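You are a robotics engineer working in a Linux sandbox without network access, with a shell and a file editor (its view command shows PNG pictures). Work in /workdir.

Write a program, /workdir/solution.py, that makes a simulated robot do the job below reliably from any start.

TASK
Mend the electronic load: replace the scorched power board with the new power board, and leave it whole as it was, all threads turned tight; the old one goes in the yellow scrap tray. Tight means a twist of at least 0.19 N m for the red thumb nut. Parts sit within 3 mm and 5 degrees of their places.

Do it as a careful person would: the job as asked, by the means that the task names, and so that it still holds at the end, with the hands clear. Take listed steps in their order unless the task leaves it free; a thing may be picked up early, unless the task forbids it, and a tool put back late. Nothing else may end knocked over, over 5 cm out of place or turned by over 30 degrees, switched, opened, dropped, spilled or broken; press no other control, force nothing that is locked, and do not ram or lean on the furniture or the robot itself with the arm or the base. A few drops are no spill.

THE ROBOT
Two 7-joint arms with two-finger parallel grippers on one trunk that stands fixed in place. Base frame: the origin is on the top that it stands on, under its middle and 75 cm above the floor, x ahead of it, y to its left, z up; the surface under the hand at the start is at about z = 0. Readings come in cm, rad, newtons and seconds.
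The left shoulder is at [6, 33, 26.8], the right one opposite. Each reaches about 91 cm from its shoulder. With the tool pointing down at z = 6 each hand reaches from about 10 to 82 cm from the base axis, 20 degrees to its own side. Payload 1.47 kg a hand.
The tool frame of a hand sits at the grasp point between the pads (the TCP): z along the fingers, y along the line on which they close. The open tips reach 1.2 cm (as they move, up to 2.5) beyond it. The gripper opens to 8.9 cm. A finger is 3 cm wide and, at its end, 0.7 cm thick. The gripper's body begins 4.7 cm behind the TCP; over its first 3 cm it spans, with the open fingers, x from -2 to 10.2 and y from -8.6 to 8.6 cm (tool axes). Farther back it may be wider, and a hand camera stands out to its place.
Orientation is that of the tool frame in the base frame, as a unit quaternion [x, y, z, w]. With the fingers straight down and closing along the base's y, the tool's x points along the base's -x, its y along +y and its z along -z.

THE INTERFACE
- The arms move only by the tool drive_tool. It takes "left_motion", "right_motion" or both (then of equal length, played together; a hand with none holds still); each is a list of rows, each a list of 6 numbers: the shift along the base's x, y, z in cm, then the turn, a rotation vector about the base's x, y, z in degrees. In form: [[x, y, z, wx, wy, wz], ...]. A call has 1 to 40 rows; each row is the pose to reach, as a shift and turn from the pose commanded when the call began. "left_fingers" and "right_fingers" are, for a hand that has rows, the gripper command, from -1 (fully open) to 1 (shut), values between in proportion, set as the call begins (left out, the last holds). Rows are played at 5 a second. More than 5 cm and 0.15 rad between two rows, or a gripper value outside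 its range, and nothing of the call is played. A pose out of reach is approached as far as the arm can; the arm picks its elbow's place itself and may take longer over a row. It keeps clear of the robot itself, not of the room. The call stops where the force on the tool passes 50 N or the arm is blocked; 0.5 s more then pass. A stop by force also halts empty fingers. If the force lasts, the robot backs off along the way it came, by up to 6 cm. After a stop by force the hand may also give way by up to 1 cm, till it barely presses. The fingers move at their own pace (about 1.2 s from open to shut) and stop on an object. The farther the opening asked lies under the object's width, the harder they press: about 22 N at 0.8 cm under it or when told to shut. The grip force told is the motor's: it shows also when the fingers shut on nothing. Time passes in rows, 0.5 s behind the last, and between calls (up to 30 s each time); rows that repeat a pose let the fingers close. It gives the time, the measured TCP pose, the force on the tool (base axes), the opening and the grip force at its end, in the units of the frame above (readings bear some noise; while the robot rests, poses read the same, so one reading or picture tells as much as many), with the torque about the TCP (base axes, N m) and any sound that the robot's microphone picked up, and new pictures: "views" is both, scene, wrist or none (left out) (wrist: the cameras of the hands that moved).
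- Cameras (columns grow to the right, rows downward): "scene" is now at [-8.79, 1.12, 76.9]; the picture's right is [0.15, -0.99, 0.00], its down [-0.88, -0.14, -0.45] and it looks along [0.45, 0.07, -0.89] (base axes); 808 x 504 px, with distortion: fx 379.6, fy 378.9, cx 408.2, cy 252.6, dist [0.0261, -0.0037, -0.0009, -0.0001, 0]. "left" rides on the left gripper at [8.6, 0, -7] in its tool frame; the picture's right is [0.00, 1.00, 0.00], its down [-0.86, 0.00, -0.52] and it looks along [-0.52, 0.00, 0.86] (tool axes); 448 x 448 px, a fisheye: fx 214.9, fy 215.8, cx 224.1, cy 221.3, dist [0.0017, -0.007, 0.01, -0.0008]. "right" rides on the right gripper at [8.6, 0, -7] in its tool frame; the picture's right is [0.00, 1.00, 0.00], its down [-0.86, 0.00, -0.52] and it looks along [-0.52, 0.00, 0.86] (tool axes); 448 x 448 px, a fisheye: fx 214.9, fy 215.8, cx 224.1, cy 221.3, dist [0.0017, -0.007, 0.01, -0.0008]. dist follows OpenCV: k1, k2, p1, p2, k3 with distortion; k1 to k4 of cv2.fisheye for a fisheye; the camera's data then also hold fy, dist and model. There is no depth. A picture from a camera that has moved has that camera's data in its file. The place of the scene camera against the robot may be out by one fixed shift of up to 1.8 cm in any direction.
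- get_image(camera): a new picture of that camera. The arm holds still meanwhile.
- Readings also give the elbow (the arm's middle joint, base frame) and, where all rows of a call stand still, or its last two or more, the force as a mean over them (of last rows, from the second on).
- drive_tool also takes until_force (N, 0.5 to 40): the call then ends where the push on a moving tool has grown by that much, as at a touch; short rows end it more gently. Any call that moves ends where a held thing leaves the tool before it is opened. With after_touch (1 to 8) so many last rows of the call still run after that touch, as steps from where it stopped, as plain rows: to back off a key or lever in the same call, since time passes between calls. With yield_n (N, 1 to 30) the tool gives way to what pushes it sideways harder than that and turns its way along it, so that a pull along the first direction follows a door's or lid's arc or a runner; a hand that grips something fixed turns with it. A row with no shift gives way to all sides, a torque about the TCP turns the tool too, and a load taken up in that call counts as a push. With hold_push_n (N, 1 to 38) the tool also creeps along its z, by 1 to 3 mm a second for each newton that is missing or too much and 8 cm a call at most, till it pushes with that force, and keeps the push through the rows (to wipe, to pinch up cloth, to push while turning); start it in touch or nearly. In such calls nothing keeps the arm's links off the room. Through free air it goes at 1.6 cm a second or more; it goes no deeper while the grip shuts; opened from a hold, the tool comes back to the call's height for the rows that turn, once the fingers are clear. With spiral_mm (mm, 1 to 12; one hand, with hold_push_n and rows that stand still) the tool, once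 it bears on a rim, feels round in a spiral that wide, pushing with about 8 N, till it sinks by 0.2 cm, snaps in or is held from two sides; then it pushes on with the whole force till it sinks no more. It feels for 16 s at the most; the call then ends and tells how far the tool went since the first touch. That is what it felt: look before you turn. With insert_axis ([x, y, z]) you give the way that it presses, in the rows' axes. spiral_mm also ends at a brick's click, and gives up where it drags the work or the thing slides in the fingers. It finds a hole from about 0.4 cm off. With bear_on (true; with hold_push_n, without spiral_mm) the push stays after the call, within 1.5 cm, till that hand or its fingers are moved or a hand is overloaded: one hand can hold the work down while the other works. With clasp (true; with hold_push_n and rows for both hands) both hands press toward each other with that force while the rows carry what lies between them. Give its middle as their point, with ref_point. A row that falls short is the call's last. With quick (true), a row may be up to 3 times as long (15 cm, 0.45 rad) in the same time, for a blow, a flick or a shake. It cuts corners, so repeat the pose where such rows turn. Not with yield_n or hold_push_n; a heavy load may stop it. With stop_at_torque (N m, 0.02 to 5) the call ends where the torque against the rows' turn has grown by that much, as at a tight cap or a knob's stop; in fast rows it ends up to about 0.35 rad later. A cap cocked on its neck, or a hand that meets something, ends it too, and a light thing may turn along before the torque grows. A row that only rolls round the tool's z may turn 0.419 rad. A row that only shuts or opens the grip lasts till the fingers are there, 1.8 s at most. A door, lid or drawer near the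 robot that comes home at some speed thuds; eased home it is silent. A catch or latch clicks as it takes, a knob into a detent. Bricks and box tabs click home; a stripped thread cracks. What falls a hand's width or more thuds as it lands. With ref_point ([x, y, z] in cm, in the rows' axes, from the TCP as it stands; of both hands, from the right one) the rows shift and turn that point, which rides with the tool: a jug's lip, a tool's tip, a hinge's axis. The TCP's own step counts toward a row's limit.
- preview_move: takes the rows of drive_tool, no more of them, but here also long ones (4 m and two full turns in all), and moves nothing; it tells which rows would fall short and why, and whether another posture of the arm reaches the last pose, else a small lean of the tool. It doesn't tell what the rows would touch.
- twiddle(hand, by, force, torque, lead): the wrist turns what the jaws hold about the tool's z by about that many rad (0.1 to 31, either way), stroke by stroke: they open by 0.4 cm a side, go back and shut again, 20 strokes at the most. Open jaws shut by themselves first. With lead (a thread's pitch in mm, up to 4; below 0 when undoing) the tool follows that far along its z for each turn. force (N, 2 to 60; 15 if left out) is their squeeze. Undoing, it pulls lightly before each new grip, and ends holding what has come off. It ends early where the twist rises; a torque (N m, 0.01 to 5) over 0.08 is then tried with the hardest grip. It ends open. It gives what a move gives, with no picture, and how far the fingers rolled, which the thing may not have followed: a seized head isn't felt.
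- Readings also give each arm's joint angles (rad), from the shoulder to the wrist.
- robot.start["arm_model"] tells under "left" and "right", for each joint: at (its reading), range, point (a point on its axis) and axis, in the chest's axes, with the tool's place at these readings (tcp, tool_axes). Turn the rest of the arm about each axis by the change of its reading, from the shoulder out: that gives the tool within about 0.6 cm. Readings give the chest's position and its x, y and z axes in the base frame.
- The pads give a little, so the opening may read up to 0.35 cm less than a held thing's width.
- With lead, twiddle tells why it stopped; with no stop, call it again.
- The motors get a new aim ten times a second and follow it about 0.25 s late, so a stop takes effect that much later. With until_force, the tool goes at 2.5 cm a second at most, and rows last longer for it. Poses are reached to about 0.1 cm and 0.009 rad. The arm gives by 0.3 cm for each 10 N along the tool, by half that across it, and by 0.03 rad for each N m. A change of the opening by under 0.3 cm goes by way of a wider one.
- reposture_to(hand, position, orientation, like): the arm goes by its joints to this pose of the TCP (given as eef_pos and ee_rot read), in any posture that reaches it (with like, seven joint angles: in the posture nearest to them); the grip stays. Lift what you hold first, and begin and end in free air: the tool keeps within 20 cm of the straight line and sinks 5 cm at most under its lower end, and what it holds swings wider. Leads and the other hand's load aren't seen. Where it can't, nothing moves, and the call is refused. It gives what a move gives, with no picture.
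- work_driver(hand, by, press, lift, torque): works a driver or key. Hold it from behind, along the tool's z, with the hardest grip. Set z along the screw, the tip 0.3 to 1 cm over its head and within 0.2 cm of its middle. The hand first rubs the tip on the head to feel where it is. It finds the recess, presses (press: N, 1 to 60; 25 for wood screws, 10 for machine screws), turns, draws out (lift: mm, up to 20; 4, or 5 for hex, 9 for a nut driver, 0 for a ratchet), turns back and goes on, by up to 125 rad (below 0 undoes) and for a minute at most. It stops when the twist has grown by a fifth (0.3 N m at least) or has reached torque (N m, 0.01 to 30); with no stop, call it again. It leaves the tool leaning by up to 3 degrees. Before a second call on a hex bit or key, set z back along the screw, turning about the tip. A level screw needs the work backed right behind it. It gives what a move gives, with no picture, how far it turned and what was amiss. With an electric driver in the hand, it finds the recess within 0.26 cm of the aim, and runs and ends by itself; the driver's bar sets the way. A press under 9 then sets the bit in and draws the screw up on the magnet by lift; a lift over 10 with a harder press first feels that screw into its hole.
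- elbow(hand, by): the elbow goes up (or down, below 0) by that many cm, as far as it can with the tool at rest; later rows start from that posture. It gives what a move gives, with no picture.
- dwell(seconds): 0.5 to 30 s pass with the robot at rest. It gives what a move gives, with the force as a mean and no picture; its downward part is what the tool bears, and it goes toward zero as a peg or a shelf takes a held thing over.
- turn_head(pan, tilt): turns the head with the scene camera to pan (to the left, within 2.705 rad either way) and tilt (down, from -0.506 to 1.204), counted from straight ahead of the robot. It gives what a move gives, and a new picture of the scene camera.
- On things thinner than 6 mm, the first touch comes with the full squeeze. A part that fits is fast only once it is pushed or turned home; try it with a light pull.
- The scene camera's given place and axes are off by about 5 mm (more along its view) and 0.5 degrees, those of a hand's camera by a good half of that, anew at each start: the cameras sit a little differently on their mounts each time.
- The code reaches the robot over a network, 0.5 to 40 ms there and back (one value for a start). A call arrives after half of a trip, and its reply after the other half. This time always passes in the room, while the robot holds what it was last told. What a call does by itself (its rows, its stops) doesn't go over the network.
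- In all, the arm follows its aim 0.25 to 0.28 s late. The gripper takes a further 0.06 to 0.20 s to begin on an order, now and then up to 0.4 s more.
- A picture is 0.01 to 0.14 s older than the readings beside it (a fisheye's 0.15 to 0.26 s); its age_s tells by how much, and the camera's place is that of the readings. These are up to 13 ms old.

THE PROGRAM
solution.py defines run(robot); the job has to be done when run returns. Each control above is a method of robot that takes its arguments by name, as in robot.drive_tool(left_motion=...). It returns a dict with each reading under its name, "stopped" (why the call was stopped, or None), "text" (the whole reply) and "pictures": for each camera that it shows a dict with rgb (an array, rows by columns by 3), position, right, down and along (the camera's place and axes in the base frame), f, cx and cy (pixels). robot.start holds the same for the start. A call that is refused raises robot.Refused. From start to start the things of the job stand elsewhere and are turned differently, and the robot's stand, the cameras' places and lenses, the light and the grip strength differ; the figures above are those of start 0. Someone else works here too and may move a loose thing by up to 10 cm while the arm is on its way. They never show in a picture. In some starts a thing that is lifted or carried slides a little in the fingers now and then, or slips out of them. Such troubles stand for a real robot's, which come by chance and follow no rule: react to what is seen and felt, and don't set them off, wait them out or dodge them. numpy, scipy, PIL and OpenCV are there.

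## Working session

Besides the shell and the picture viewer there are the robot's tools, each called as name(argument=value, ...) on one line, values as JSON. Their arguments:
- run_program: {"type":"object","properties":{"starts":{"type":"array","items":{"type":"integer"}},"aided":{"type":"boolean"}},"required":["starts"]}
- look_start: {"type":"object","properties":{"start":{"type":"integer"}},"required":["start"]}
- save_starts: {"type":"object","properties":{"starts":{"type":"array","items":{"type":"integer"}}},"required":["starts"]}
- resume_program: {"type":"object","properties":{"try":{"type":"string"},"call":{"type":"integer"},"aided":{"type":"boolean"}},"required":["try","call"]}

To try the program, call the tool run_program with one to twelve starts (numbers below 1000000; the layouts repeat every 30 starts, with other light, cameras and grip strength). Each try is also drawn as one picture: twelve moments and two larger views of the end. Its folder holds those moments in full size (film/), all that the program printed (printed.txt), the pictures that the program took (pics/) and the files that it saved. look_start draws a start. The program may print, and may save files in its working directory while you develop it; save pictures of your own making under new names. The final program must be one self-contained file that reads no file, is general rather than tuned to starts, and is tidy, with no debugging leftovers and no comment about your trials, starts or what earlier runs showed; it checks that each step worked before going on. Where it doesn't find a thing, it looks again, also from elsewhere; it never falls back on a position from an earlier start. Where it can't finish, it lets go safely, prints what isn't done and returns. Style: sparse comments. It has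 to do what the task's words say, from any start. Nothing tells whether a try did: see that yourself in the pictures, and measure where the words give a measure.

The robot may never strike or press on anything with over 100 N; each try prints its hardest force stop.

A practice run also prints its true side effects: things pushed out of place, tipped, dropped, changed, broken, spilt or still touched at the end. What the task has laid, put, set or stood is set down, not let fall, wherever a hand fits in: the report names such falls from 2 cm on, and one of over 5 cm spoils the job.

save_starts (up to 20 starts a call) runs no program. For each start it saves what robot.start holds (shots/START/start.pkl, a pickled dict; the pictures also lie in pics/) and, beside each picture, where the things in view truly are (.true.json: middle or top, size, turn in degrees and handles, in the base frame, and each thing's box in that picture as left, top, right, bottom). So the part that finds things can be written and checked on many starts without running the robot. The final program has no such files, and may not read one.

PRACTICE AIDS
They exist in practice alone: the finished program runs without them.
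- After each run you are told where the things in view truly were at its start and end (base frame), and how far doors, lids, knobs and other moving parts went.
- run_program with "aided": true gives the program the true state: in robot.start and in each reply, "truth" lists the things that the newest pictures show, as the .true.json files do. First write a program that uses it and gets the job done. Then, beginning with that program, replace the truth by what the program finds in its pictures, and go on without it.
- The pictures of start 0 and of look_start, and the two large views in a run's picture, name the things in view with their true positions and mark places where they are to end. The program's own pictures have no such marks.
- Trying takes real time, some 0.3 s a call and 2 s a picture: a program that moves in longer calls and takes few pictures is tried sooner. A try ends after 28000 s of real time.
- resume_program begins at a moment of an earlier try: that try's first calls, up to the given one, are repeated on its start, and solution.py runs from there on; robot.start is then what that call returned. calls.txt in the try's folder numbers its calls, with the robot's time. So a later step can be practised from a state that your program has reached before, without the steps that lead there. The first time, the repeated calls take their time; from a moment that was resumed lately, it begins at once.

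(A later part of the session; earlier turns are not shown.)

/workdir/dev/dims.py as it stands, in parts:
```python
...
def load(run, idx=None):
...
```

run_program(starts=[400,401,402,403,404,405,406,407,408,409,410,413])

```text
start 400: the program ran to its end; ended at 819 s after 566 calls; force stops 0; side effects: none; picture: runs/035_start400/film.png
truly, at the start (base frame, cm): new power board middle [25.2, 3.0, 0.9], turned 129.0 degrees; heat sink middle [37.4, 19.0, 6.5], turned -90.0 degrees; cooling fan middle [37.4, 19.0, 9.0], turned -90.0 degrees; white spacer middle [37.4, 13.4, 6.9], turned -90.0 degrees; red thumb nut middle [37.4, 24.6, 9.4], turned -90.0 degrees; red thumb nut middle [37.4, 13.4, 9.4], turned -90.0 degrees; scorched power board middle [36.0, 19.0, 5.5], turned -90.0 degrees; scrap top [43.0, 4.0, 0.4], turned -90.0 degrees; orange cube relay middle [40.5, -8.9, 2.9], turned -90.0 degrees; red driver module middle [35.5, -8.9, 2.1], turned -90.0 degrees; blue cube relay middle [30.5, -8.9, 2.9], turned -90.0 degrees; round buzzer middle [45.5, -8.9, 1.9], turned -90.0 degrees; three-way terminal middle [40.5, -14.1, 2.1], turned -90.0 degrees; four-way terminal middle [35.5, -14.1, 2.1], turned -90.0 degrees; purple driver module middle [45.5, -14.1, 2.1], turned -90.0 degrees; foam pad middle [35.5, -11.5, 0.8], turned -90.0 degrees
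truly, at the end (base frame, cm): new power board middle [36.0, 18.9, 5.5], turned -91.0 degrees; heat sink middle [37.4, 18.9, 6.5], turned -91.0 degrees; cooling fan middle [37.4, 18.9, 9.0], turned -91.0 degrees; white spacer middle [37.3, 13.3, 6.9], turned -51.0 degrees; red thumb nut middle [37.5, 24.5, 9.4], turned 174.0 degrees; red thumb nut middle [37.4, 13.3, 9.4], turned 92.0 degrees; scorched power board middle [44.1, 4.0, 1.3], turned -90.0 degrees; scrap top [43.0, 4.0, 0.4], turned -90.0 degrees; blue cube relay middle [30.5, -8.9, 2.9], turned -90.0 degrees; blue cube relay middle [25.5, -8.9, 2.9], turned -90.0 degrees; yellow flat fuse middle [30.5, -14.1, 2.1], turned -90.0 degrees; red driver module middle [35.5, -8.9, 2.1], turned -90.0 degrees; two-way terminal middle [25.5, -14.1, 2.1], turned -90.0 degrees; four-way terminal middle [35.5, -14.1, 2.1], turned -90.0 degrees; orange cube relay middle [40.5, -8.9, 2.9], turned -90.0 degrees; foam pad middle [35.5, -11.5, 0.8], turned -90.0 degrees
left spacer: something is in the way of the left spacer
The load is mended.

start 401: the program ran to its end; ended at 997 s after 652 calls; force stops 0; side effects: none; picture: runs/035_start401/film.png
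truly, at the start (base frame, cm): new power board middle [17.8, 20.8, 0.9], turned -137.0 degrees; heat sink middle [37.4, 19.0, 6.5], turned -90.0 degrees; cooling fan middle [37.4, 19.0, 9.0], turned -90.0 degrees; white spacer middle [37.4, 24.6, 6.9], turned -90.0 degrees; red thumb nut middle [37.4, 24.6, 9.4], turned -90.0 degrees; red thumb nut middle [37.4, 13.4, 9.4], turned -90.0 degrees; scorched power board middle [36.0, 19.0, 5.5], turned -90.0 degrees; scrap top [43.0, 4.0, 0.4], turned -90.0 degrees; electronic load leaflet middle [63.8, 23.4, 13.3], turned -83.0 degrees; electronic load middle [36.0, 19.0, 4.6], turned -90.0 degrees; orange cube relay middle [40.5, -8.9, 2.9], turned -90.0 degrees; yellow scrap tray middle [43.0, 4.0, 1.4], turned -90.0 degrees; blue cube relay middle [30.5, -8.9, 2.9], turned -90.0 degrees; red driver module middle [35.5, -8.9, 2.1], turned -90.0 degrees; round buzzer middle [45.5, -8.9, 1.9], turned -90.0 degrees; blue cube relay middle [25.5, -8.9, 2.9], turned -90.0 degrees
truly, at the end (base frame, cm): new power board middle [36.0, 18.9, 5.5], turned -89.0 degrees; heat sink middle [37.3, 19.0, 6.5], turned -90.0 degrees; cooling fan middle [37.3, 18.8, 9.0], turned -90.0 degrees; white spacer middle [37.3, 24.4, 6.9], turned -67.0 degrees; white spacer middle [37.4, 13.2, 6.9], turned -50.0 degrees; red thumb nut middle [37.3, 24.5, 9.4], turned 168.0 degrees; red thumb nut middle [37.4, 13.3, 9.4], turned 157.0 degrees; scorched power board middle [44.1, 3.9, 1.3], turned -90.0 degrees; scrap top [43.0, 4.0, 0.4], turned -90.0 degrees; blue cube relay middle [30.5, -8.9, 2.9], turned -90.0 degrees; blue cube relay middle [25.5, -8.9, 2.9], turned -90.0 degrees; yellow flat fuse middle [30.5, -14.1, 2.1],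 turned -90.0 degrees; red driver module middle [35.5, -8.9, 2.1], turned -90.0 degrees; two-way terminal middle [25.5, -14.1, 2.1], turned -90.0 degrees; four-way terminal middle [35.5, -14.1, 2.1], turned -90.0 degrees; orange cube relay middle [40.5, -8.9, 2.9], turned -90.0 degrees
heat sink: the heat sink does not go onto its place
The load is mended.

start 402: the program ran to its end; ended at 1113 s after 719 calls; force stops 0; side effects: none; picture: runs/035_start402/film.png
truly, at the start (base frame, cm): new power board middle [8.3, 16.9, 0.9], turned 174.0 degrees; heat sink middle [37.4, 19.0, 6.5], turned -90.0 degrees; cooling fan middle [37.4, 19.0, 9.0], turned -90.0 degrees; red thumb nut middle [37.4, 24.6, 9.4], turned -90.0 degrees; red thumb nut middle [37.4, 13.4, 9.4], turned -90.0 degrees; scorched power board middle [36.0, 19.0, 5.5], turned -90.0 degrees; scrap top [43.0, 4.0, 0.4], turned -90.0 degrees; orange cube relay middle [40.5, -8.9, 2.9], turned -90.0 degrees; yellow scrap tray middle [43.0, 4.0, 1.4], turned -90.0 degrees; red driver module middle [35.5, -8.9, 2.1], turned -90.0 degrees; blue cube relay middle [30.5, -8.9, 2.9], turned -90.0 degrees; round buzzer middle [45.5, -8.9, 1.9], turned -90.0 degrees; electronic load middle [36.0, 19.0, 4.6], turned -90.0 degrees; blue cube relay middle [25.5, -8.9, 2.9], turned -90.0 degrees; three-way terminal middle [40.5, -14.1, 2.1], turned -90.0 degrees; four-way terminal middle [35.5, -14.1, 2.1], turned -90.0 degrees
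truly, at the end (base frame, cm): new power board middle [35.8, 18.9, 5.5], turned -92.0 degrees; heat sink middle [37.2, 18.9, 6.5], turned -92.0 degrees; cooling fan middle [37.3, 18.8, 9.0], turned -92.0 degrees; white spacer middle [37.0, 13.2, 6.9], turned -53.0 degrees; red thumb nut middle [37.4, 24.5, 9.4], turned 175.0 degrees; red thumb nut middle [37.1, 13.3, 9.4], turned 158.0 degrees; scorched power board middle [44.1, 3.9, 1.3], turned -90.0 degrees; scrap top [43.0, 4.0, 0.4], turned -90.0 degrees; blue cube relay middle [30.5, -8.9, 2.9], turned -90.0 degrees; blue cube relay middle [25.5, -8.9, 2.9], turned -90.0 degrees; yellow flat fuse middle [30.5, -14.1, 2.1], turned -90.0 degrees; red driver module middle [35.5, -8.9, 2.1], turned -90.0 degrees; two-way terminal middle [25.5, -14.1, 2.1], turned -90.0 degrees; four-way terminal middle [35.5, -14.1, 2.1], turned -90.0 degrees; orange cube relay middle [40.5, -8.9, 2.9], turned -90.0 degrees; foam pad middle [35.5, -11.5, 0.8], turned -90.0 degrees
heat sink: the heat sink does not go onto its place
heat sink: the heat sink does not go onto its place
The load is mended.

start 403: the program ran to its end; ended at 842 s after 579 calls; force stops 0; side effects: none; picture: runs/035_start403/film.png
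truly, at the start (base frame, cm): new power board middle [16.2, 7.5, 0.9], turned -10.0 degrees; heat sink middle [37.4, 19.0, 6.5], turned -90.0 degrees; cooling fan middle [37.4, 19.0, 9.0], turned -90.0 degrees; white spacer middle [37.4, 13.4, 6.9], turned -90.0 degrees; red thumb nut middle [37.4, 24.6, 9.4], turned -90.0 degrees; red thumb nut middle [37.4, 13.4, 9.4], turned -90.0 degrees; scorched power board middle [36.0, 19.0, 5.5], turned -90.0 degrees; scrap top [43.0, 4.0, 0.4], turned -90.0 degrees; orange cube relay middle [40.5, -8.9, 2.9], turned -90.0 degrees; red driver module middle [35.5, -8.9, 2.1], turned -90.0 degrees; blue cube relay middle [30.5, -8.9, 2.9], turned -90.0 degrees; round buzzer middle [45.5, -8.9, 1.9], turned -90.0 degrees; three-way terminal middle [40.5, -14.1, 2.1], turned -90.0 degrees; four-way terminal middle [35.5, -14.1, 2.1], turned -90.0 degrees; purple driver module middle [45.5, -14.1, 2.1], turned -90.0 degrees; yellow flat fuse middle [30.5, -14.1, 2.1], turned -90.0 degrees
truly, at the end (base frame, cm): new power board middle [35.9, 18.9, 5.5], turned -90.0 degrees; heat sink middle [37.4, 19.0, 6.5], turned -90.0 degrees; cooling fan middle [37.4, 19.0, 9.0], turned -91.0 degrees; white spacer middle [37.3, 13.5, 6.9], turned -50.0 degrees; red thumb nut middle [37.4, 24.6, 9.4], turned 174.0 degrees; red thumb nut middle [37.4, 13.4, 9.4], turned 134.0 degrees; scorched power board middle [44.0, 4.2, 1.3], turned -90.0 degrees; scrap top [43.0, 4.0, 0.4], turned -90.0 degrees; blue cube relay middle [30.5, -8.9, 2.9], turned -90.0 degrees; blue cube relay middle [25.5, -8.9, 2.9], turned -90.0 degrees; yellow flat fuse middle [30.5, -14.1, 2.1], turned -90.0 degrees; red driver module middle [35.5, -8.9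, 2.1], turned -90.0 degrees; two-way terminal middle [25.5, -14.1, 2.1], turned -90.0 degrees; four-way terminal middle [35.5, -14.1, 2.1], turned -90.0 degrees; orange cube relay middle [40.5, -8.9, 2.9], turned -90.0 degrees; foam pad middle [35.5, -11.5, 0.8], turned -90.0 degrees
The load is mended.

start 404: the program ran to its end; ended at 821 s after 558 calls; force stops 0; side effects: none; picture: runs/035_start404/film.png
truly, at the start (base frame, cm): new power board middle [33.9, 3.8, 0.9], turned -106.0 degrees; heat sink middle [37.4, 19.0, 6.5], turned -90.0 degrees; cooling fan middle [37.4, 19.0, 9.0], turned -90.0 degrees; white spacer middle [37.4, 13.4, 6.9], turned -90.0 degrees; red thumb nut middle [37.4, 24.6, 9.4], turned -90.0 degrees; red thumb nut middle [37.4, 13.4, 9.4], turned -90.0 degrees; scorched power board middle [36.0, 19.0, 5.5], turned -90.0 degrees; scrap top [21.9, 14.3, 0.4], turned 89.0 degrees; orange cube relay middle [40.5, -8.9, 2.9], turned -90.0 degrees; round buzzer middle [45.5, -8.9, 1.9], turned -90.0 degrees; purple driver module middle [45.5, -14.1, 2.1], turned -90.0 degrees; red driver module middle [35.5, -8.9, 2.1], turned -90.0 degrees; three-way terminal middle [40.5, -14.1, 2.1], turned -90.0 degrees; blue cube relay middle [30.5, -8.9, 2.9], turned -90.0 degrees; four-way terminal middle [35.5, -14.1, 2.1], turned -90.0 degrees; foam pad middle [35.5, -11.5, 0.8], turned -90.0 degrees
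truly, at the end (base frame, cm): new power board middle [36.1, 19.0, 5.5], turned -90.0 degrees; heat sink middle [37.5, 19.0, 6.5], turned -90.0 degrees; cooling fan middle [37.4, 19.1, 9.0], turned -91.0 degrees; white spacer middle [37.4, 13.4, 6.9], turned -90.0 degrees; red thumb nut middle [37.4, 24.6, 9.4], turned 154.0 degrees; red thumb nut middle [37.4, 13.4, 9.4], turned 114.0 degrees; scorched power board middle [22.7, 14.4, 1.3], turned -91.0 degrees; scrap top [21.9, 14.3, 0.4], turned 89.0 degrees; blue cube relay middle [30.5, -8.9, 2.9], turned -90.0 degrees; blue cube relay middle [25.5, -8.9, 2.9], turned -90.0 degrees; yellow flat fuse middle [30.5, -14.1, 2.1], turned -90.0 degrees; red driver module middle [35.5, -8.9, 2.1], turned -90.0 degrees; two-way terminal middle [25.5, -14.1, 2.1], turned -90.0 degrees; four-way terminal middle [35.5, -14.1, 2.1], turned -90.0 degrees; orange cube relay middle [40.5, -8.9, 2.9], turned -90.0 degrees; foam pad middle [35.5, -11.5, 0.8], turned -90.0 degrees
The load is mended.

start 405: the program ran to its end; ended at 1071 s after 642 calls; force stops 0; side effects: none; picture: runs/035_start405/film.png
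truly, at the start (base frame, cm): new power board middle [9.0, 17.2, 0.9], turned 150.0 degrees; heat sink middle [32.4, 29.0, 6.5], turned -90.0 degrees; cooling fan middle [32.4, 29.0, 9.0], turned -90.0 degrees; white spacer middle [32.4, 23.4, 6.9], turned -90.0 degrees; red thumb nut middle [32.4, 34.6, 9.4], turned -90.0 degrees; red thumb nut middle [32.4, 23.4, 9.4], turned -90.0 degrees; scorched power board middle [31.0, 29.0, 5.5], turned -90.0 degrees; scrap top [38.0, 14.0, 0.4], turned -90.0 degrees; round buzzer middle [40.5, 1.1, 1.9], turned -90.0 degrees; orange cube relay middle [35.5, 1.1, 2.9], turned -90.0 degrees; purple driver module middle [40.5, -4.1, 2.1], turned -90.0 degrees; three-way terminal middle [35.5, -4.1, 2.1], turned -90.0 degrees; red driver module middle [30.5, 1.1, 2.1], turned -90.0 degrees; four-way terminal middle [30.5, -4.1, 2.1], turned -90.0 degrees; relay controller leaflet middle [58.9, -20.0, 13.3], turned -90.0 degrees; yellow scrap tray middle [38.0, 14.0, 1.4], turned -90.0 degrees
truly, at the end (base frame, cm): new power board middle [31.0, 28.9, 5.5], turned -91.0 degrees; heat sink middle [32.4, 28.9, 6.5], turned -92.0 degrees; cooling fan middle [32.4, 28.8, 9.0], turned -91.0 degrees; white spacer middle [32.2, 23.2, 6.9], turned -129.0 degrees; red thumb nut middle [32.4, 34.4, 9.4], turned -3.0 degrees; red thumb nut middle [32.2, 23.2, 9.4], turned -157.0 degrees; scorched power board middle [38.8, 13.7, 1.3], turned -90.0 degrees; scrap top [38.0, 14.0, 0.4], turned -90.0 degrees; four-way terminal middle [30.5, -4.1, 2.1], turned -90.0 degrees; yellow flat fuse middle [25.5, -4.1, 2.1], turned -90.0 degrees; three-way terminal middle [35.5, -4.1, 2.1], turned -90.0 degrees; blue cube relay middle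 [25.5, 1.1, 2.9], turned -90.0 degrees; orange cube relay middle [35.5, 1.1, 2.9], turned -90.0 degrees; red driver module middle [30.5, 1.1, 2.1], turned -90.0 degrees; foam pad middle [30.5, -1.5, 0.8], turned -90.0 degrees; two-way terminal middle [20.5, -4.1, 2.1], turned -90.0 degrees
The load is mended.

start 406: the program ran to its end; ended at 793 s after 541 calls; force stops 0; side effects: none; picture: runs/035_start406/film.png
truly, at the start (base frame, cm): new power board middle [22.4, 12.9, 0.9], turned 106.0 degrees; heat sink middle [37.4, 24.0, 6.5], turned -90.0 degrees; cooling fan middle [37.4, 24.0, 9.0], turned -90.0 degrees; white spacer middle [37.4, 18.4, 6.9], turned -90.0 degrees; red thumb nut middle [37.4, 29.6, 9.4], turned -90.0 degrees; red thumb nut middle [37.4, 18.4, 9.4], turned -90.0 degrees; scorched power board middle [36.0, 24.0, 5.5], turned -90.0 degrees; scrap top [37.1, 5.8, 0.4], turned 100.0 degrees; orange cube relay middle [40.5, -3.9, 2.9], turned -90.0 degrees; round buzzer middle [45.5, -3.9, 1.9], turned -90.0 degrees; yellow scrap tray middle [37.1, 5.8, 1.4], turned 100.0 degrees; red driver module middle [35.5, -3.9, 2.1], turned -90.0 degrees; purple driver module middle [45.5, -9.1, 2.1], turned -90.0 degrees; three-way terminal middle [40.5, -9.1, 2.1], turned -90.0 degrees; blue cube relay middle [30.5, -3.9, 2.9], turned -90.0 degrees; electronic load leaflet middle [64.2, 24.1, 13.3], turned -90.0 degrees
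truly, at the end (base frame, cm): new power board middle [35.9, 24.0, 5.5], turned -90.0 degrees; heat sink middle [37.3, 24.0, 6.5], turned -90.0 degrees; cooling fan middle [37.4, 23.9, 9.0], turned -91.0 degrees; white spacer middle [37.3, 18.3, 6.9], turned -90.0 degrees; red thumb nut middle [37.4, 29.6, 9.4], turned 149.0 degrees; red thumb nut middle [37.4, 18.4, 9.4], turned 158.0 degrees; scorched power board middle [37.8, 5.8, 1.3], turned -92.0 degrees; scrap top [37.1, 5.8, 0.4], turned 100.0 degrees; blue cube relay middle [30.5, -3.9, 2.9], turned -90.0 degrees; yellow flat fuse middle [30.5, -9.1, 2.1], turned -90.0 degrees; blue cube relay middle [25.5, -3.9, 2.9], turned -90.0 degrees; two-way terminal middle [25.5, -9.1, 2.1], turned -90.0 degrees; four-way terminal middle [35.5, -9.1, 2.1], turned -90.0 degrees; red driver module middle [35.5, -3.9, 2.1], turned -90.0 degrees; foam pad middle [35.5, -6.5, 0.8], turned -90.0 degrees; orange cube relay middle [40.5, -3.9, 2.9], turned -90.0 degrees
The load is mended.

start 407: the program ran to its end; ended at 851 s after 639 calls; force stops 0; side effects: none; picture: runs/035_start407/film.png
truly, at the start (base frame, cm): new power board middle [3.3, 17.0, 0.9], turned -131.0 degrees; heat sink middle [27.4, 19.0, 6.5], turned -90.0 degrees; cooling fan middle [27.4, 19.0, 9.0], turned -90.0 degrees; red thumb nut middle [27.4, 24.6, 9.4], turned -90.0 degrees; red thumb nut middle [27.4, 13.4, 9.4], turned -90.0 degrees; scorched power board middle [26.0, 19.0, 5.5], turned -90.0 degrees; scrap top [33.0, 4.0, 0.4], turned -90.0 degrees; electronic load middle [26.0, 19.0, 4.6], turned -90.0 degrees; orange cube relay middle [30.5, -8.9, 2.9], turned -90.0 degrees; round buzzer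 middle [35.5, -8.9, 1.9], turned -90.0 degrees; yellow scrap tray middle [33.0, 4.0, 1.4], turned -90.0 degrees; electronic load leaflet middle [57.8, 16.2, 13.3], turned -91.0 degrees; purple driver module middle [35.5, -14.1, 2.1], turned -90.0 degrees; red driver module middle [25.5, -8.9, 2.1], turned -90.0 degrees; three-way terminal middle [30.5, -14.1, 2.1], turned -90.0 degrees; blue cube relay middle [20.5, -8.9, 2.9], turned -90.0 degrees
truly, at the end (base frame, cm): new power board middle [26.0, 19.0, 5.5], turned -90.0 degrees; heat sink middle [27.4, 18.9, 6.5], turned -91.0 degrees; cooling fan middle [27.4, 18.9, 9.0], turned -91.0 degrees; white spacer middle [27.3, 13.3, 6.9], turned -51.0 degrees; red thumb nut middle [20.9, 6.0, 1.0], turned -40.0 degrees; red thumb nut middle [27.4, 13.3, 9.4], turned 118.0 degrees; scorched power board middle [34.0, 4.0, 1.3], turned -90.0 degrees; scrap top [33.0, 4.0, 0.4], turned -90.0 degrees; orange cube relay middle [30.5, -8.9, 2.9], turned -90.0 degrees; red driver module middle [25.5, -8.9, 2.1], turned -90.0 degrees; round buzzer middle [35.5, -8.9, 1.9], turned -90.0 degrees; three-way terminal middle [30.5, -14.1, 2.1], turned -90.0 degrees; blue cube relay middle [20.5, -8.9, 2.9], turned -90.0 degrees; four-way terminal middle [25.5, -14.1, 2.1], turned -90.0 degrees; purple driver module middle [35.5, -14.1, 2.1], turned -90.0 degrees; foam pad middle [25.5, -11.5, 0.8], turned -90.0 degrees
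left nut: the left nut needs another grip
left nut: the left nut needs another grip
left nut: the left nut needs another grip
left nut: the left nut needs another grip
left nut: the left nut needs another grip
left nut: the left nut needs another grip
Not done: screw on the left nut.

start 408: the program ran to its end; ended at 835 s after 577 calls; force stops 0; side effects: none; picture: runs/035_start408/film.png
truly, at the start (base frame, cm): new power board middle [8.4, 10.4, 0.9], turned -85.0 degrees; heat sink middle [37.4, 19.0, 6.5], turned -90.0 degrees; cooling fan middle [37.4, 19.0, 9.0], turned -90.0 degrees; white spacer middle [37.4, 24.6, 6.9], turned -90.0 degrees; red thumb nut middle [37.4, 24.6, 9.4], turned -90.0 degrees; red thumb nut middle [37.4, 13.4, 9.4], turned -90.0 degrees; scorched power board middle [36.0, 19.0, 5.5], turned -90.0 degrees; scrap top [43.0, 4.0, 0.4], turned -90.0 degrees; electronic load leaflet middle [61.4, 18.9, 13.3], turned -89.0 degrees; electronic load middle [36.0, 19.0, 4.6], turned -90.0 degrees; orange cube relay middle [40.5, -8.9, 2.9], turned -90.0 degrees; yellow scrap tray middle [43.0, 4.0, 1.4], turned -90.0 degrees; blue cube relay middle [30.5, -8.9, 2.9], turned -90.0 degrees; red driver module middle [35.5, -8.9, 2.1], turned -90.0 degrees; round buzzer middle [45.5, -8.9, 1.9], turned -90.0 degrees; blue cube relay middle [25.5, -8.9, 2.9], turned -90.0 degrees
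truly, at the end (base frame, cm): new power board middle [36.1, 19.0, 5.5], turned -90.0 degrees; heat sink middle [37.4, 19.0, 6.5], turned -91.0 degrees; cooling fan middle [37.4, 18.9, 9.0], turned 89.0 degrees; white spacer middle [37.6, 24.6, 6.9], turned -53.0 degrees; white spacer middle [37.4, 13.4, 6.9], turned -68.0 degrees; red thumb nut middle [37.5, 24.5, 9.4], turned 164.0 degrees; red thumb nut middle [37.4, 13.3, 9.4], turned 154.0 degrees; scorched power board middle [44.1, 4.0, 1.3], turned -90.0 degrees; scrap top [43.0, 4.0, 0.4], turned -90.0 degrees; blue cube relay middle [30.5, -8.9, 2.9], turned -90.0 degrees; blue cube relay middle [25.5, -8.9, 2.9], turned -90.0 degrees; yellow flat fuse middle [30.5, -14.1, 2.1], turned -90.0 degrees; red driver module middle [35.5, -8.9, 2.1], turned -90.0 degrees; two-way terminal middle [25.5, -14.1, 2.1], turned -90.0 degrees; four-way terminal middle [35.5, -14.1, 2.1], turned -90.0 degrees; orange cube relay middle [40.5, -8.9, 2.9], turned -90.0 degrees
fan: it slipped out of the fingers
The load is mended.

start 409: the program ran to its end; ended at 839 s after 553 calls; force stops 0; side effects: none; picture: runs/035_start409/film.png
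truly, at the start (base frame, cm): new power board middle [22.3, 9.0, 0.9], turned -144.0 degrees; heat sink middle [37.4, 19.0, 6.5], turned -90.0 degrees; cooling fan middle [37.4, 19.0, 9.0], turned -90.0 degrees; white spacer middle [37.4, 13.4, 6.9], turned -90.0 degrees; red thumb nut middle [37.4, 24.6, 9.4], turned -90.0 degrees; red thumb nut middle [37.4, 13.4, 9.4], turned -90.0 degrees; scorched power board middle [36.0, 19.0, 5.5], turned -90.0 degrees; scrap top [43.0, 4.0, 0.4], turned -90.0 degrees; orange cube relay middle [40.5, -8.9, 2.9], turned -90.0 degrees; round buzzer middle [45.5, -8.9, 1.9], turned -90.0 degrees; yellow scrap tray middle [43.0, 4.0, 1.4], turned -90.0 degrees; purple driver module middle [45.5, -14.1, 2.1], turned -90.0 degrees; red driver module middle [35.5, -8.9, 2.1], turned -90.0 degrees; three-way terminal middle [40.5, -14.1, 2.1], turned -90.0 degrees; blue cube relay middle [30.5, -8.9, 2.9], turned -90.0 degrees; four-way terminal middle [35.5, -14.1, 2.1], turned -90.0 degrees
truly, at the end (base frame, cm): new power board middle [36.0, 18.8, 5.5], turned -91.0 degrees; heat sink middle [37.3, 18.8, 6.5], turned -91.0 degrees; cooling fan middle [37.4, 18.8, 9.0], turned -91.0 degrees; white spacer middle [37.3, 13.2, 6.9], turned -52.0 degrees; red thumb nut middle [37.5, 24.5, 9.4], turned 163.0 degrees; red thumb nut middle [37.3, 13.3, 9.4], turned 83.0 degrees; scorched power board middle [44.0, 3.9, 1.3], turned -90.0 degrees; scrap top [43.0, 4.0, 0.4], turned -90.0 degrees; blue cube relay middle [30.5, -8.9, 2.9], turned -90.0 degrees; blue cube relay middle [25.5, -8.9, 2.9], turned -90.0 degrees; yellow flat fuse middle [30.5, -14.1, 2.1], turned -90.0 degrees; red driver module middle [35.5, -8.9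, 2.1], turned -90.0 degrees; two-way terminal middle [25.5, -14.1, 2.1], turned -90.0 degrees; four-way terminal middle [35.5, -14.1, 2.1], turned -90.0 degrees; orange cube relay middle [40.5, -8.9, 2.9], turned -90.0 degrees; foam pad middle [35.5, -11.5, 0.8], turned -90.0 degrees
The load is mended.

start 410: the program ran to its end; ended at 969 s after 637 calls; force stops 0; side effects: none; picture: runs/035_start410/film.png
truly, at the start (base frame, cm): new power board middle [17.3, 9.2, 0.9], turned -81.0 degrees; heat sink middle [32.4, 24.0, 6.5], turned -90.0 degrees; cooling fan middle [32.4, 24.0, 9.0], turned -90.0 degrees; white spacer middle [32.4, 29.6, 6.9], turned -90.0 degrees; white spacer middle [32.4, 18.4, 6.9], turned -90.0 degrees; red thumb nut middle [32.4, 29.6, 9.4], turned -90.0 degrees; red thumb nut middle [32.4, 18.4, 9.4], turned -90.0 degrees; scorched power board middle [31.0, 24.0, 5.5], turned -90.0 degrees; scrap top [38.0, 9.0, 0.4], turned -90.0 degrees; round buzzer middle [40.5, -3.9, 1.9], turned -90.0 degrees; orange cube relay middle [35.5, -3.9, 2.9], turned -90.0 degrees; purple driver module middle [40.5, -9.1, 2.1], turned -90.0 degrees; three-way terminal middle [35.5, -9.1, 2.1], turned -90.0 degrees; yellow scrap tray middle [38.0, 9.0, 1.4], turned -90.0 degrees; red driver module middle [30.5, -3.9, 2.1], turned -90.0 degrees; four-way terminal middle [30.5, -9.1, 2.1], turned -90.0 degrees
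truly, at the end (base frame, cm): new power board middle [30.9, 24.0, 5.5], turned -90.0 degrees; heat sink middle [32.3, 24.0, 6.5], turned -90.0 degrees; cooling fan middle [32.3, 24.0, 9.0], turned -90.0 degrees; white spacer middle [32.3, 29.6, 6.9], turned -25.0 degrees; white spacer middle [32.3, 18.5, 6.9], turned -51.0 degrees; red thumb nut middle [32.3, 29.6, 9.4], turned -39.0 degrees; red thumb nut middle [32.3, 18.4, 9.4], turned 151.0 degrees; scorched power board middle [39.1, 9.0, 1.3], turned -90.0 degrees; scrap top [38.0, 9.0, 0.4], turned -90.0 degrees; blue cube relay middle [25.5, -3.9, 2.9], turned -90.0 degrees; four-way terminal middle [30.5, -9.1, 2.1], turned -90.0 degrees; yellow flat fuse middle [25.5, -9.1, 2.1], turned -90.0 degrees; orange cube relay middle [35.5, -3.9, 2.9], turned -90.0 degrees; red driver module middle [30.5, -3.9, 2.1], turned -90.0 degrees; three-way terminal middle [35.5, -9.1, 2.1], turned -90.0 degrees; foam pad middle [30.5, -6.5, 0.8], turned -90.0 degrees
heat sink: it slipped out of the fingers
left nut: the left nut needs another grip
The load is mended.

start 413: the program ran to its end; ended at 862 s after 645 calls; force stops 0; side effects: none; picture: runs/035_start413/film.png
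truly, at the start (base frame, cm): new power board middle [3.6, 12.1, 0.9], turned 6.0 degrees; heat sink middle [27.4, 19.0, 6.5], turned -90.0 degrees; cooling fan middle [27.4, 19.0, 9.0], turned -90.0 degrees; white spacer middle [27.4, 24.6, 6.9], turned -90.0 degrees; red thumb nut middle [27.4, 24.6, 9.4], turned -90.0 degrees; red thumb nut middle [27.4, 13.4, 9.4], turned -90.0 degrees; scorched power board middle [26.0, 19.0, 5.5], turned -90.0 degrees; scrap top [24.0, 3.0, 0.4], turned -94.0 degrees; electronic load leaflet middle [45.3, 17.3, 13.3], turned -94.0 degrees; round buzzer middle [35.5, -8.9, 1.9], turned -90.0 degrees; orange cube relay middle [30.5, -8.9, 2.9], turned -90.0 degrees; yellow scrap tray middle [24.0, 3.0, 1.4], turned -94.0 degrees; electronic load middle [26.0, 19.0, 4.6], turned -90.0 degrees; red driver module middle [25.5, -8.9, 2.1], turned -90.0 degrees; purple driver module middle [35.5, -14.1, 2.1], turned -90.0 degrees; three-way terminal middle [30.5, -14.1, 2.1], turned -90.0 degrees
truly, at the end (base frame, cm): new power board middle [26.0, 18.9, 5.5], turned -90.0 degrees; heat sink middle [27.5, 18.8, 6.5], turned -90.0 degrees; cooling fan middle [27.4, 18.8, 9.0], turned -91.0 degrees; white spacer middle [27.5, 24.5, 6.9], turned -50.0 degrees; white spacer middle [27.3, 13.3, 6.9], turned -91.0 degrees; red thumb nut middle [16.0, 12.1, 1.0], turned -77.0 degrees; red thumb nut middle [27.4, 13.3, 9.4], turned 154.0 degrees; scorched power board middle [25.1, 2.9, 1.3], turned -94.0 degrees; scrap top [24.0, 3.0, 0.4], turned -94.0 degrees; orange cube relay middle [30.5, -8.9, 2.9], turned -90.0 degrees; red driver module middle [25.5, -8.9, 2.1], turned -90.0 degrees; round buzzer middle [35.5, -8.9, 1.9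], turned -90.0 degrees; three-way terminal middle [30.5, -14.1, 2.1], turned -90.0 degrees; four-way terminal middle [25.5, -14.1, 2.1], turned -90.0 degrees; blue cube relay middle [20.5, -8.9, 2.9], turned -90.0 degrees; purple driver module middle [35.5, -14.1, 2.1], turned -90.0 degrees
left nut: the left nut needs another grip
left nut: the left nut needs another grip
left nut: the left nut needs another grip
left nut: the left nut needs another grip
left nut: the left nut needs another grip
left nut: the left nut needs another grip
Not done: screw on the left nut.
```

```bash
cd /workdir; ls runs/035_start407; wc -l runs/035_start407/calls.txt; tail -60 runs/035_start407/calls.txt | cut -c1-260
```

```text
calls.txt
film
film.png
pics
printed.txt
solution.py
639 runs/035_start407/calls.txt
580 783.3 s preview_move
581 783.4 s preview_move
582 783.4 s preview_move
583 786.5 s drive_tool
584 786.6 s get_image
585 787.8 s drive_tool
586 791.0 s drive_tool
587 792.1 s drive_tool
588 793.9 s drive_tool
589 795.0 s drive_tool
590 795.0 s get_image
591 797.2 s drive_tool
592 797.2 s preview_move
593 797.3 s preview_move
594 797.3 s preview_move
595 800.0 s drive_tool
596 801.2 s drive_tool
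597 802.3 s drive_tool
598 802.3 s get_image
599 803.5 s drive_tool
600 805.5 s drive_tool
601 806.8 s drive_tool
602 807.9 s drive_tool
603 808.0 s preview_move
604 808.0 s preview_move
605 808.0 s preview_move
606 811.2 s drive_tool
607 811.2 s get_image
608 812.5 s drive_tool
609 815.5 s drive_tool
610 816.7 s drive_tool
611 818.7 s drive_tool
612 819.9 s drive_tool
613 819.9 s get_image
614 822.1 s drive_tool
615 822.1 s preview_move
616 822.1 s preview_move
617 822.2 s preview_move
618 824.9 s drive_tool
619 826.0 s drive_tool
620 827.2 s drive_tool
621 827.2 s get_image
622 828.4 s drive_tool
623 830.3 s drive_tool
624 831.5 s drive_tool
625 832.6 s drive_tool
626 832.6 s preview_move
627 832.7 s preview_move
628 832.7 s preview_move
629 835.9 s drive_tool
630 835.9 s get_image
631 837.1 s drive_tool
632 840.8 s drive_tool
633 841.9 s drive_tool
634 843.6 s drive_tool
635 844.8 s drive_tool
636 844.8 s get_image
637 847.0 s drive_tool
638 847.0 s preview_move
639 850.5 s drive_tool
```

```bash
cd /workdir; for r in runs/0{17,28,29,31}_start*; do n=${r##*start}; l=$((n%30)); if [ $l = 17 -o $l = 23 -o $l = 7 -o $l = 15 ]; then echo $r $l; grep -h " arc \|TROUBLE" $r/notes.txt | cut -c1-120; fi; done; ls runs/035_start407/pics | tail -30; diff /tmp/src_029/f_job.py src/f_job.py | grep -n -A12 -B3 spare
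```

```text
runs/017_start77 17
runs/029_start157 7
  35    6   43.6 arc left nut [  14.   -183.07  -39.07]
 129    9  252.6 arc right nut [   0.   -258.88   29.12]
 307   27  515.7 TROUBLE scorched board the scorched board does not go into the tray
 318   29  524.4 TROUBLE scorched board the scorched board does not go into the tray
 325   30  531.1 TROUBLE scorched board the scorched board does not go into the tray
 374   36  568.6 TROUBLE new board the new board needs another grip
 503   53  745.8 arc right nut [   0.   -259.24   28.76]
 657   56  928.6 arc left nut [   6.   -170.84  -38.84]
 672   57  947.7 TROUBLE left nut the hand did not get where it was sent
 676   57  949.8 arc left nut [  10.   -182.84  -38.84]
 682   57  960.4 TROUBLE left nut the hand did not get where it was sent
 687   57  962.6 arc left nut [  14.   -170.84  -38.84]
 697   58  967.7 TROUBLE left nut there is no free way for the hand
 704   58  974.0 arc left nut [  10.   -170.84  -38.84]
runs/029_start167 17
  31    6   41.0 arc left nut [   0.   -254.35  -50.35]
 310    9  181.5 arc right nut [   0.   -258.75   29.25]
 581   43  561.7 arc right nut [   0.   -258.47   29.53]
 656   46  672.3 arc left nut [   0.  -254.1  -50.1]
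runs/031_start165 15
  35    6   44.1 arc left nut [  14.   -171.37  -51.37]
 142    9  274.9 arc right nut [   0.   -259.17   28.83]
 427   43  688.3 arc right nut [   0.   -259.32   28.68]
 544   46  838.6 arc left nut [  14.   -170.87  -38.87]
runs/031_start187 7
  35    6   41.5 arc left nut [  14.   -171.16  -51.16]
 144    9  280.2 arc right nut [   0.   -259.03   28.97]
 361   31  580.8 TROUBLE new board the new board needs another grip
 479   47  749.0 arc right nut [   0.   -259.16   28.84]
 574   50  876.8 arc left nut [  14.   -171.07  -51.07]
runs/031_start197 17
  31    6   40.5 arc left nut [   0.   -254.19  -50.19]
 124    9  177.3 arc right nut [   0.   -258.55   29.45]
 329   30  447.4 TROUBLE new board there is no room for the new board
 331   30  449.8 TROUBLE new board there is no room for the new board
 333   30  452.2 TROUBLE new board there is no room for the new board
 335   30  454.6 TROUBLE new board there is no room for the new board
 337   30  457.0 TROUBLE new board there is no room for the new board
 338   30  457.0 TROUBLE new board there is no room for the new board
runs/031_start203 23
  27    5   35.5 arc left nut [   0.   -254.52  -38.52]
 115    8  163.7 arc right nut [   0.   -259.08   28.92]
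 383   40  510.6 TROUBLE left spacer the left spacer is out of reach
 384   40  515.0 TROUBLE left spacer the left spacer is out of reach
 385   40  519.1 TROUBLE left spacer the left spacer is out of reach
 386   40  523.3 TROUBLE left spacer the left spacer is out of reach
 386   40  523.3 TROUBLE left spacer the left spacer is out of reach
 386   40  523.3 TROUBLE left spacer the left spacer is out of reach
580_right.json
580_right.png
589_right.json
589_right.png
596_right.json
596_right.png
604_right.json
604_right.png
613_right.json
613_right.png
619_right.json
619_right.png
627_right.json
627_right.png
637_right.json
637_right.png
643_right.json
643_right.png
651_right.json
651_right.png
660_right.json
660_right.png
666_right.json
666_right.png
675_right.json
675_right.png
684_right.json
684_right.png
690_right.json
690_right.png
136->                     self.arm.play([self.arm.aim] * rows, hold_push_n=4, **options)
137->                     note('spiral' if options else 'press', round(self.height_over(goal), 2), self.arm.reply['stopped'])  #dev
138-710a733
139:>         spare = pose(UP * LOOK + (seat[:3, 3] - arm.shoulder) * [0.016, 0.016, 0])
140-714c737
141-<             short = arm.short_rows(lead + [raised(T, LOOK) for T in poses])
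142----
143:>             short = arm.short_rows(lead + [spare @ T for T in poses])
144-733c756,757
145-<         return [flat(*centre[:2], climb * t, degrees * t) @ flat(*-centre[:2]) @ start for t in np.arange(1, count + 1) / count]
146----
147->         return [flat(*centre[:2], climb * t, degrees * t) @ flat(*-centre[:2]) @ start
148->                 for t in np.arange(1, count + 1) / count]
149-782c806,807
150-<             if nut.apart(self.hold, inv(nut.grasp(0, lean))) > 0.4 or norm(rotvec((self.hold @ nut.grasp(0, lean))[:3, :3])) > 5:
151----
152->             square = inv(nut.grasp(0, lean))
153->             if nut.apart(self.hold, square) > 0.4 or turned(self.hold, square) > 5:grep: runs/017_start77/notes.txt: No such file or directory
```

```bash
cd /workdir; cat > /tmp/lst.py <<'EOF'
import sys, json, glob, numpy as np
from scipy.spatial.transform import Rotation as R
M = np.array([[0,1,0],[-.857,0,-.515],[-.515,0,.857]]).T
for f in sorted(glob.glob(f'runs/{sys.argv[1]}/pics/*_right.json')):
    j = json.load(open(f)); C = np.array([j['right'], j['down'], j['along']]).T
    T = C @ M.T; p = np.array(j['position']) - T @ [8.6, 0, -7]
    print(f.split('/')[-1][:3], p.round(2), 'yaw', round(np.degrees(np.arctan2(-T[1,0], -T[0,0])),1), 'tilt', round(np.degrees(np.arccos(-T[2,2])),1))
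EOF
python3 /tmp/lst.py 035_start407 | awk 'NR<9 || NR>48'; echo; python3 /tmp/lst.py 035_start413 | awk 'NR<9 || NR>52'; echo; python3 /tmp/lst.py 035_start402 | sed -n 22,70p
```

```text
000 [39.07  1.63 36.74] yaw -0.1 tilt 0.9
013 [28.11 23.56 15.54] yaw 10.0 tilt 1.3
017 [28.11 13.94 15.59] yaw -10.0 tilt 1.0
022 [31.72 19.24 15.6 ] yaw -60.0 tilt 1.2
026 [22.12 17.58 15.64] yaw -100.0 tilt 1.1
031 [28.24 13.95 15.66] yaw -139.9 tilt 1.1
035 [24.84 23.31 15.65] yaw -180.0 tilt 1.2
040 [27.32 24.54 14.79] yaw 105.4 tilt 1.1
549 [27.31 13.36 14.8 ] yaw 9.2 tilt 1.0
557 [15.89 -3.04  6.37] yaw -70.3 tilt 1.2
566 [20.96  5.98  7.06] yaw -0.9 tilt 1.1
572 [20.91  5.97  6.36] yaw -0.9 tilt 1.2
580 [20.83  5.83  6.43] yaw -60.6 tilt 1.0
589 [21.01  5.9   6.95] yaw -1.2 tilt 0.9
596 [20.9  6.   6.4] yaw -0.8 tilt 1.1
604 [20.93  5.98  6.43] yaw -61.0 tilt 1.2
613 [20.98  5.96  6.85] yaw -0.7 tilt 0.9
619 [20.84  6.04  6.34] yaw -0.8 tilt 1.2
627 [20.85  6.01  6.39] yaw -61.2 tilt 1.1
637 [20.89  5.98  7.03] yaw -1.1 tilt 1.1
643 [20.93  5.97  6.44] yaw -1.1 tilt 1.2
651 [20.79  5.91  6.36] yaw -60.8 tilt 0.8
660 [20.83  5.94  6.96] yaw -0.9 tilt 1.2
666 [20.89  5.98  6.33] yaw -1.0 tilt 1.2
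675 [20.92  5.98  6.39] yaw -60.9 tilt 1.0
684 [20.91  5.97  7.08] yaw -1.2 tilt 1.1
690 [20.93  5.95  6.4 ] yaw -1.2 tilt 0.9

000 [38.86  4.74 28.97] yaw -0.0 tilt 1.3
013 [28.79 24.77 15.63] yaw 9.9 tilt 0.9
017 [28.76 14.85 15.48] yaw -9.9 tilt 0.9
022 [22.9  18.65 15.5 ] yaw -99.9 tilt 0.8
026 [29.06 15.07 15.58] yaw -140.0 tilt 0.9
032 [25.68 24.33 15.53] yaw -179.7 tilt 0.9
037 [27.36 24.61 14.77] yaw 105.6 tilt 1.0
138 [13.06 -0.12  7.03] yaw -0.3 tilt 1.2
587 [16.07 12.18  6.35] yaw -20.5 tilt 1.1
596 [16.25 12.    6.95] yaw -0.5 tilt 1.1
603 [16.1  11.97  6.42] yaw -0.6 tilt 0.7
609 [16.11 11.91  6.37] yaw -40.5 tilt 0.9
618 [16.07 11.98  6.93] yaw -0.5 tilt 1.1
624 [15.98 12.    6.39] yaw -0.5 tilt 1.1
632 [16.   11.94  6.4 ] yaw -40.6 tilt 1.0
642 [15.72 11.95  7.06] yaw -0.7 tilt 1.4
648 [15.78 12.03  6.34] yaw -0.8 tilt 0.9
656 [15.99 11.97  6.42] yaw -40.8 tilt 1.1
665 [16.08 12.    7.  ] yaw -0.7 tilt 1.0
671 [16.01 11.92  6.4 ] yaw -0.3 tilt 0.9
679 [15.9  11.95  6.43] yaw -40.4 tilt 1.0
689 [15.96 11.99  7.14] yaw -0.9 tilt 1.1
695 [15.95 12.06  6.5 ] yaw -0.4 tilt 1.0

273 [26.07 -0.08  6.3 ] yaw -0.5 tilt 0.9
279 [37.33 18.87 11.75] yaw -0.1 tilt 1.0
288 [24.97  9.93  7.25] yaw -0.5 tilt 0.9
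294 [24.96  9.9   6.72] yaw -0.5 tilt 0.9
299 [33.32 18.75 10.75] yaw -0.5 tilt 0.8
308 [40.88  3.79  7.37] yaw -0.4 tilt 0.9
314 [41.37  3.9   6.8 ] yaw -0.4 tilt 1.0
326 [ 8.71 19.48  6.51] yaw -6.7 tilt 8.2
337 [33.15 19.13  9.47] yaw 89.5 tilt 7.8
344 [33.25 19.13 11.09] yaw 89.7 tilt 7.9
350 [25.09  9.96  6.57] yaw -0.2 tilt 1.1
358 [37.52 18.82 13.86] yaw -0.3 tilt 1.1
366 [37.38 18.69 13.76] yaw -0.2 tilt 3.9
386 [37.2  19.21 13.73] yaw -0.4 tilt 5.3
403 [37.44 18.86 13.8 ] yaw -0.3 tilt 1.0
417 [37.12 18.94 13.82] yaw -1.2 tilt 1.0
425 [24.94  9.95  7.19] yaw -0.7 tilt 0.9
431 [24.96 10.02  6.63] yaw -0.8 tilt 1.2
436 [28.38 13.46 16.05] yaw -20.0 tilt 0.9
440 [20.03  9.53 16.15] yaw -110.1 tilt 1.0
446 [25.06  9.85  6.51] yaw -1.2 tilt 1.0
454 [37.32 18.74 13.58] yaw -0.7 tilt 1.1
459 [37.17 18.77 13.57] yaw -0.8 tilt 0.9
481 [37.16 19.07 13.69] yaw -0.5 tilt 4.2
495 [37.48 18.87 13.64] yaw -0.5 tilt 0.9
510 [37.08 18.88 13.7 ] yaw -1.0 tilt 0.9
517 [ 18.87 -10.14   7.1 ] yaw -1.0 tilt 1.2
523 [ 18.95 -10.05   6.42] yaw -1.0 tilt 0.8
528 [22.58 -6.69 16.13] yaw -19.7 tilt 0.9
532 [ 14.11 -10.46  16.15] yaw -109.8 tilt 0.8
538 [ 19.   -10.17   6.53] yaw -1.1 tilt 0.9
546 [37.31 18.87 13.74] yaw -1.0 tilt 1.0
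551 [37.31 18.79 13.8 ] yaw -1.0 tilt 1.1
561 [37.21 18.75 11.92] yaw -2.4 tilt 1.2
566 [25.83 -0.1   6.59] yaw -40.2 tilt 1.0
574 [37.04 13.13 13.58] yaw -92.3 tilt 1.3
580 [37.1  13.32 12.14] yaw -91.7 tilt 1.3
585 [24.66 20.04  6.55] yaw -40.2 tilt 1.1
594 [37.55 24.3  13.8 ] yaw -91.7 tilt 1.0
600 [37.4  24.32 12.27] yaw -91.7 tilt 0.9
607 [18.04  5.94  6.02] yaw -0.8 tilt 1.2
615 [37.22 18.77 13.34] yaw -1.4 tilt 1.0
623 [37.22 18.91 14.2 ] yaw -1.9 tilt 1.0
629 [31.04  0.94  6.46] yaw -39.8 tilt 0.9
637 [36.87 13.22 13.74] yaw 20.1 tilt 0.9
699 [36.94 13.15 14.8 ] yaw -8.5 tilt 1.1
706 [31.05  5.89  6.43] yaw -60.1 tilt 0.9
714 [37.41 24.3  13.67] yaw 25.0 tilt 1.1
774 [37.21 24.38 14.92] yaw 6.7 tilt 1.0
```

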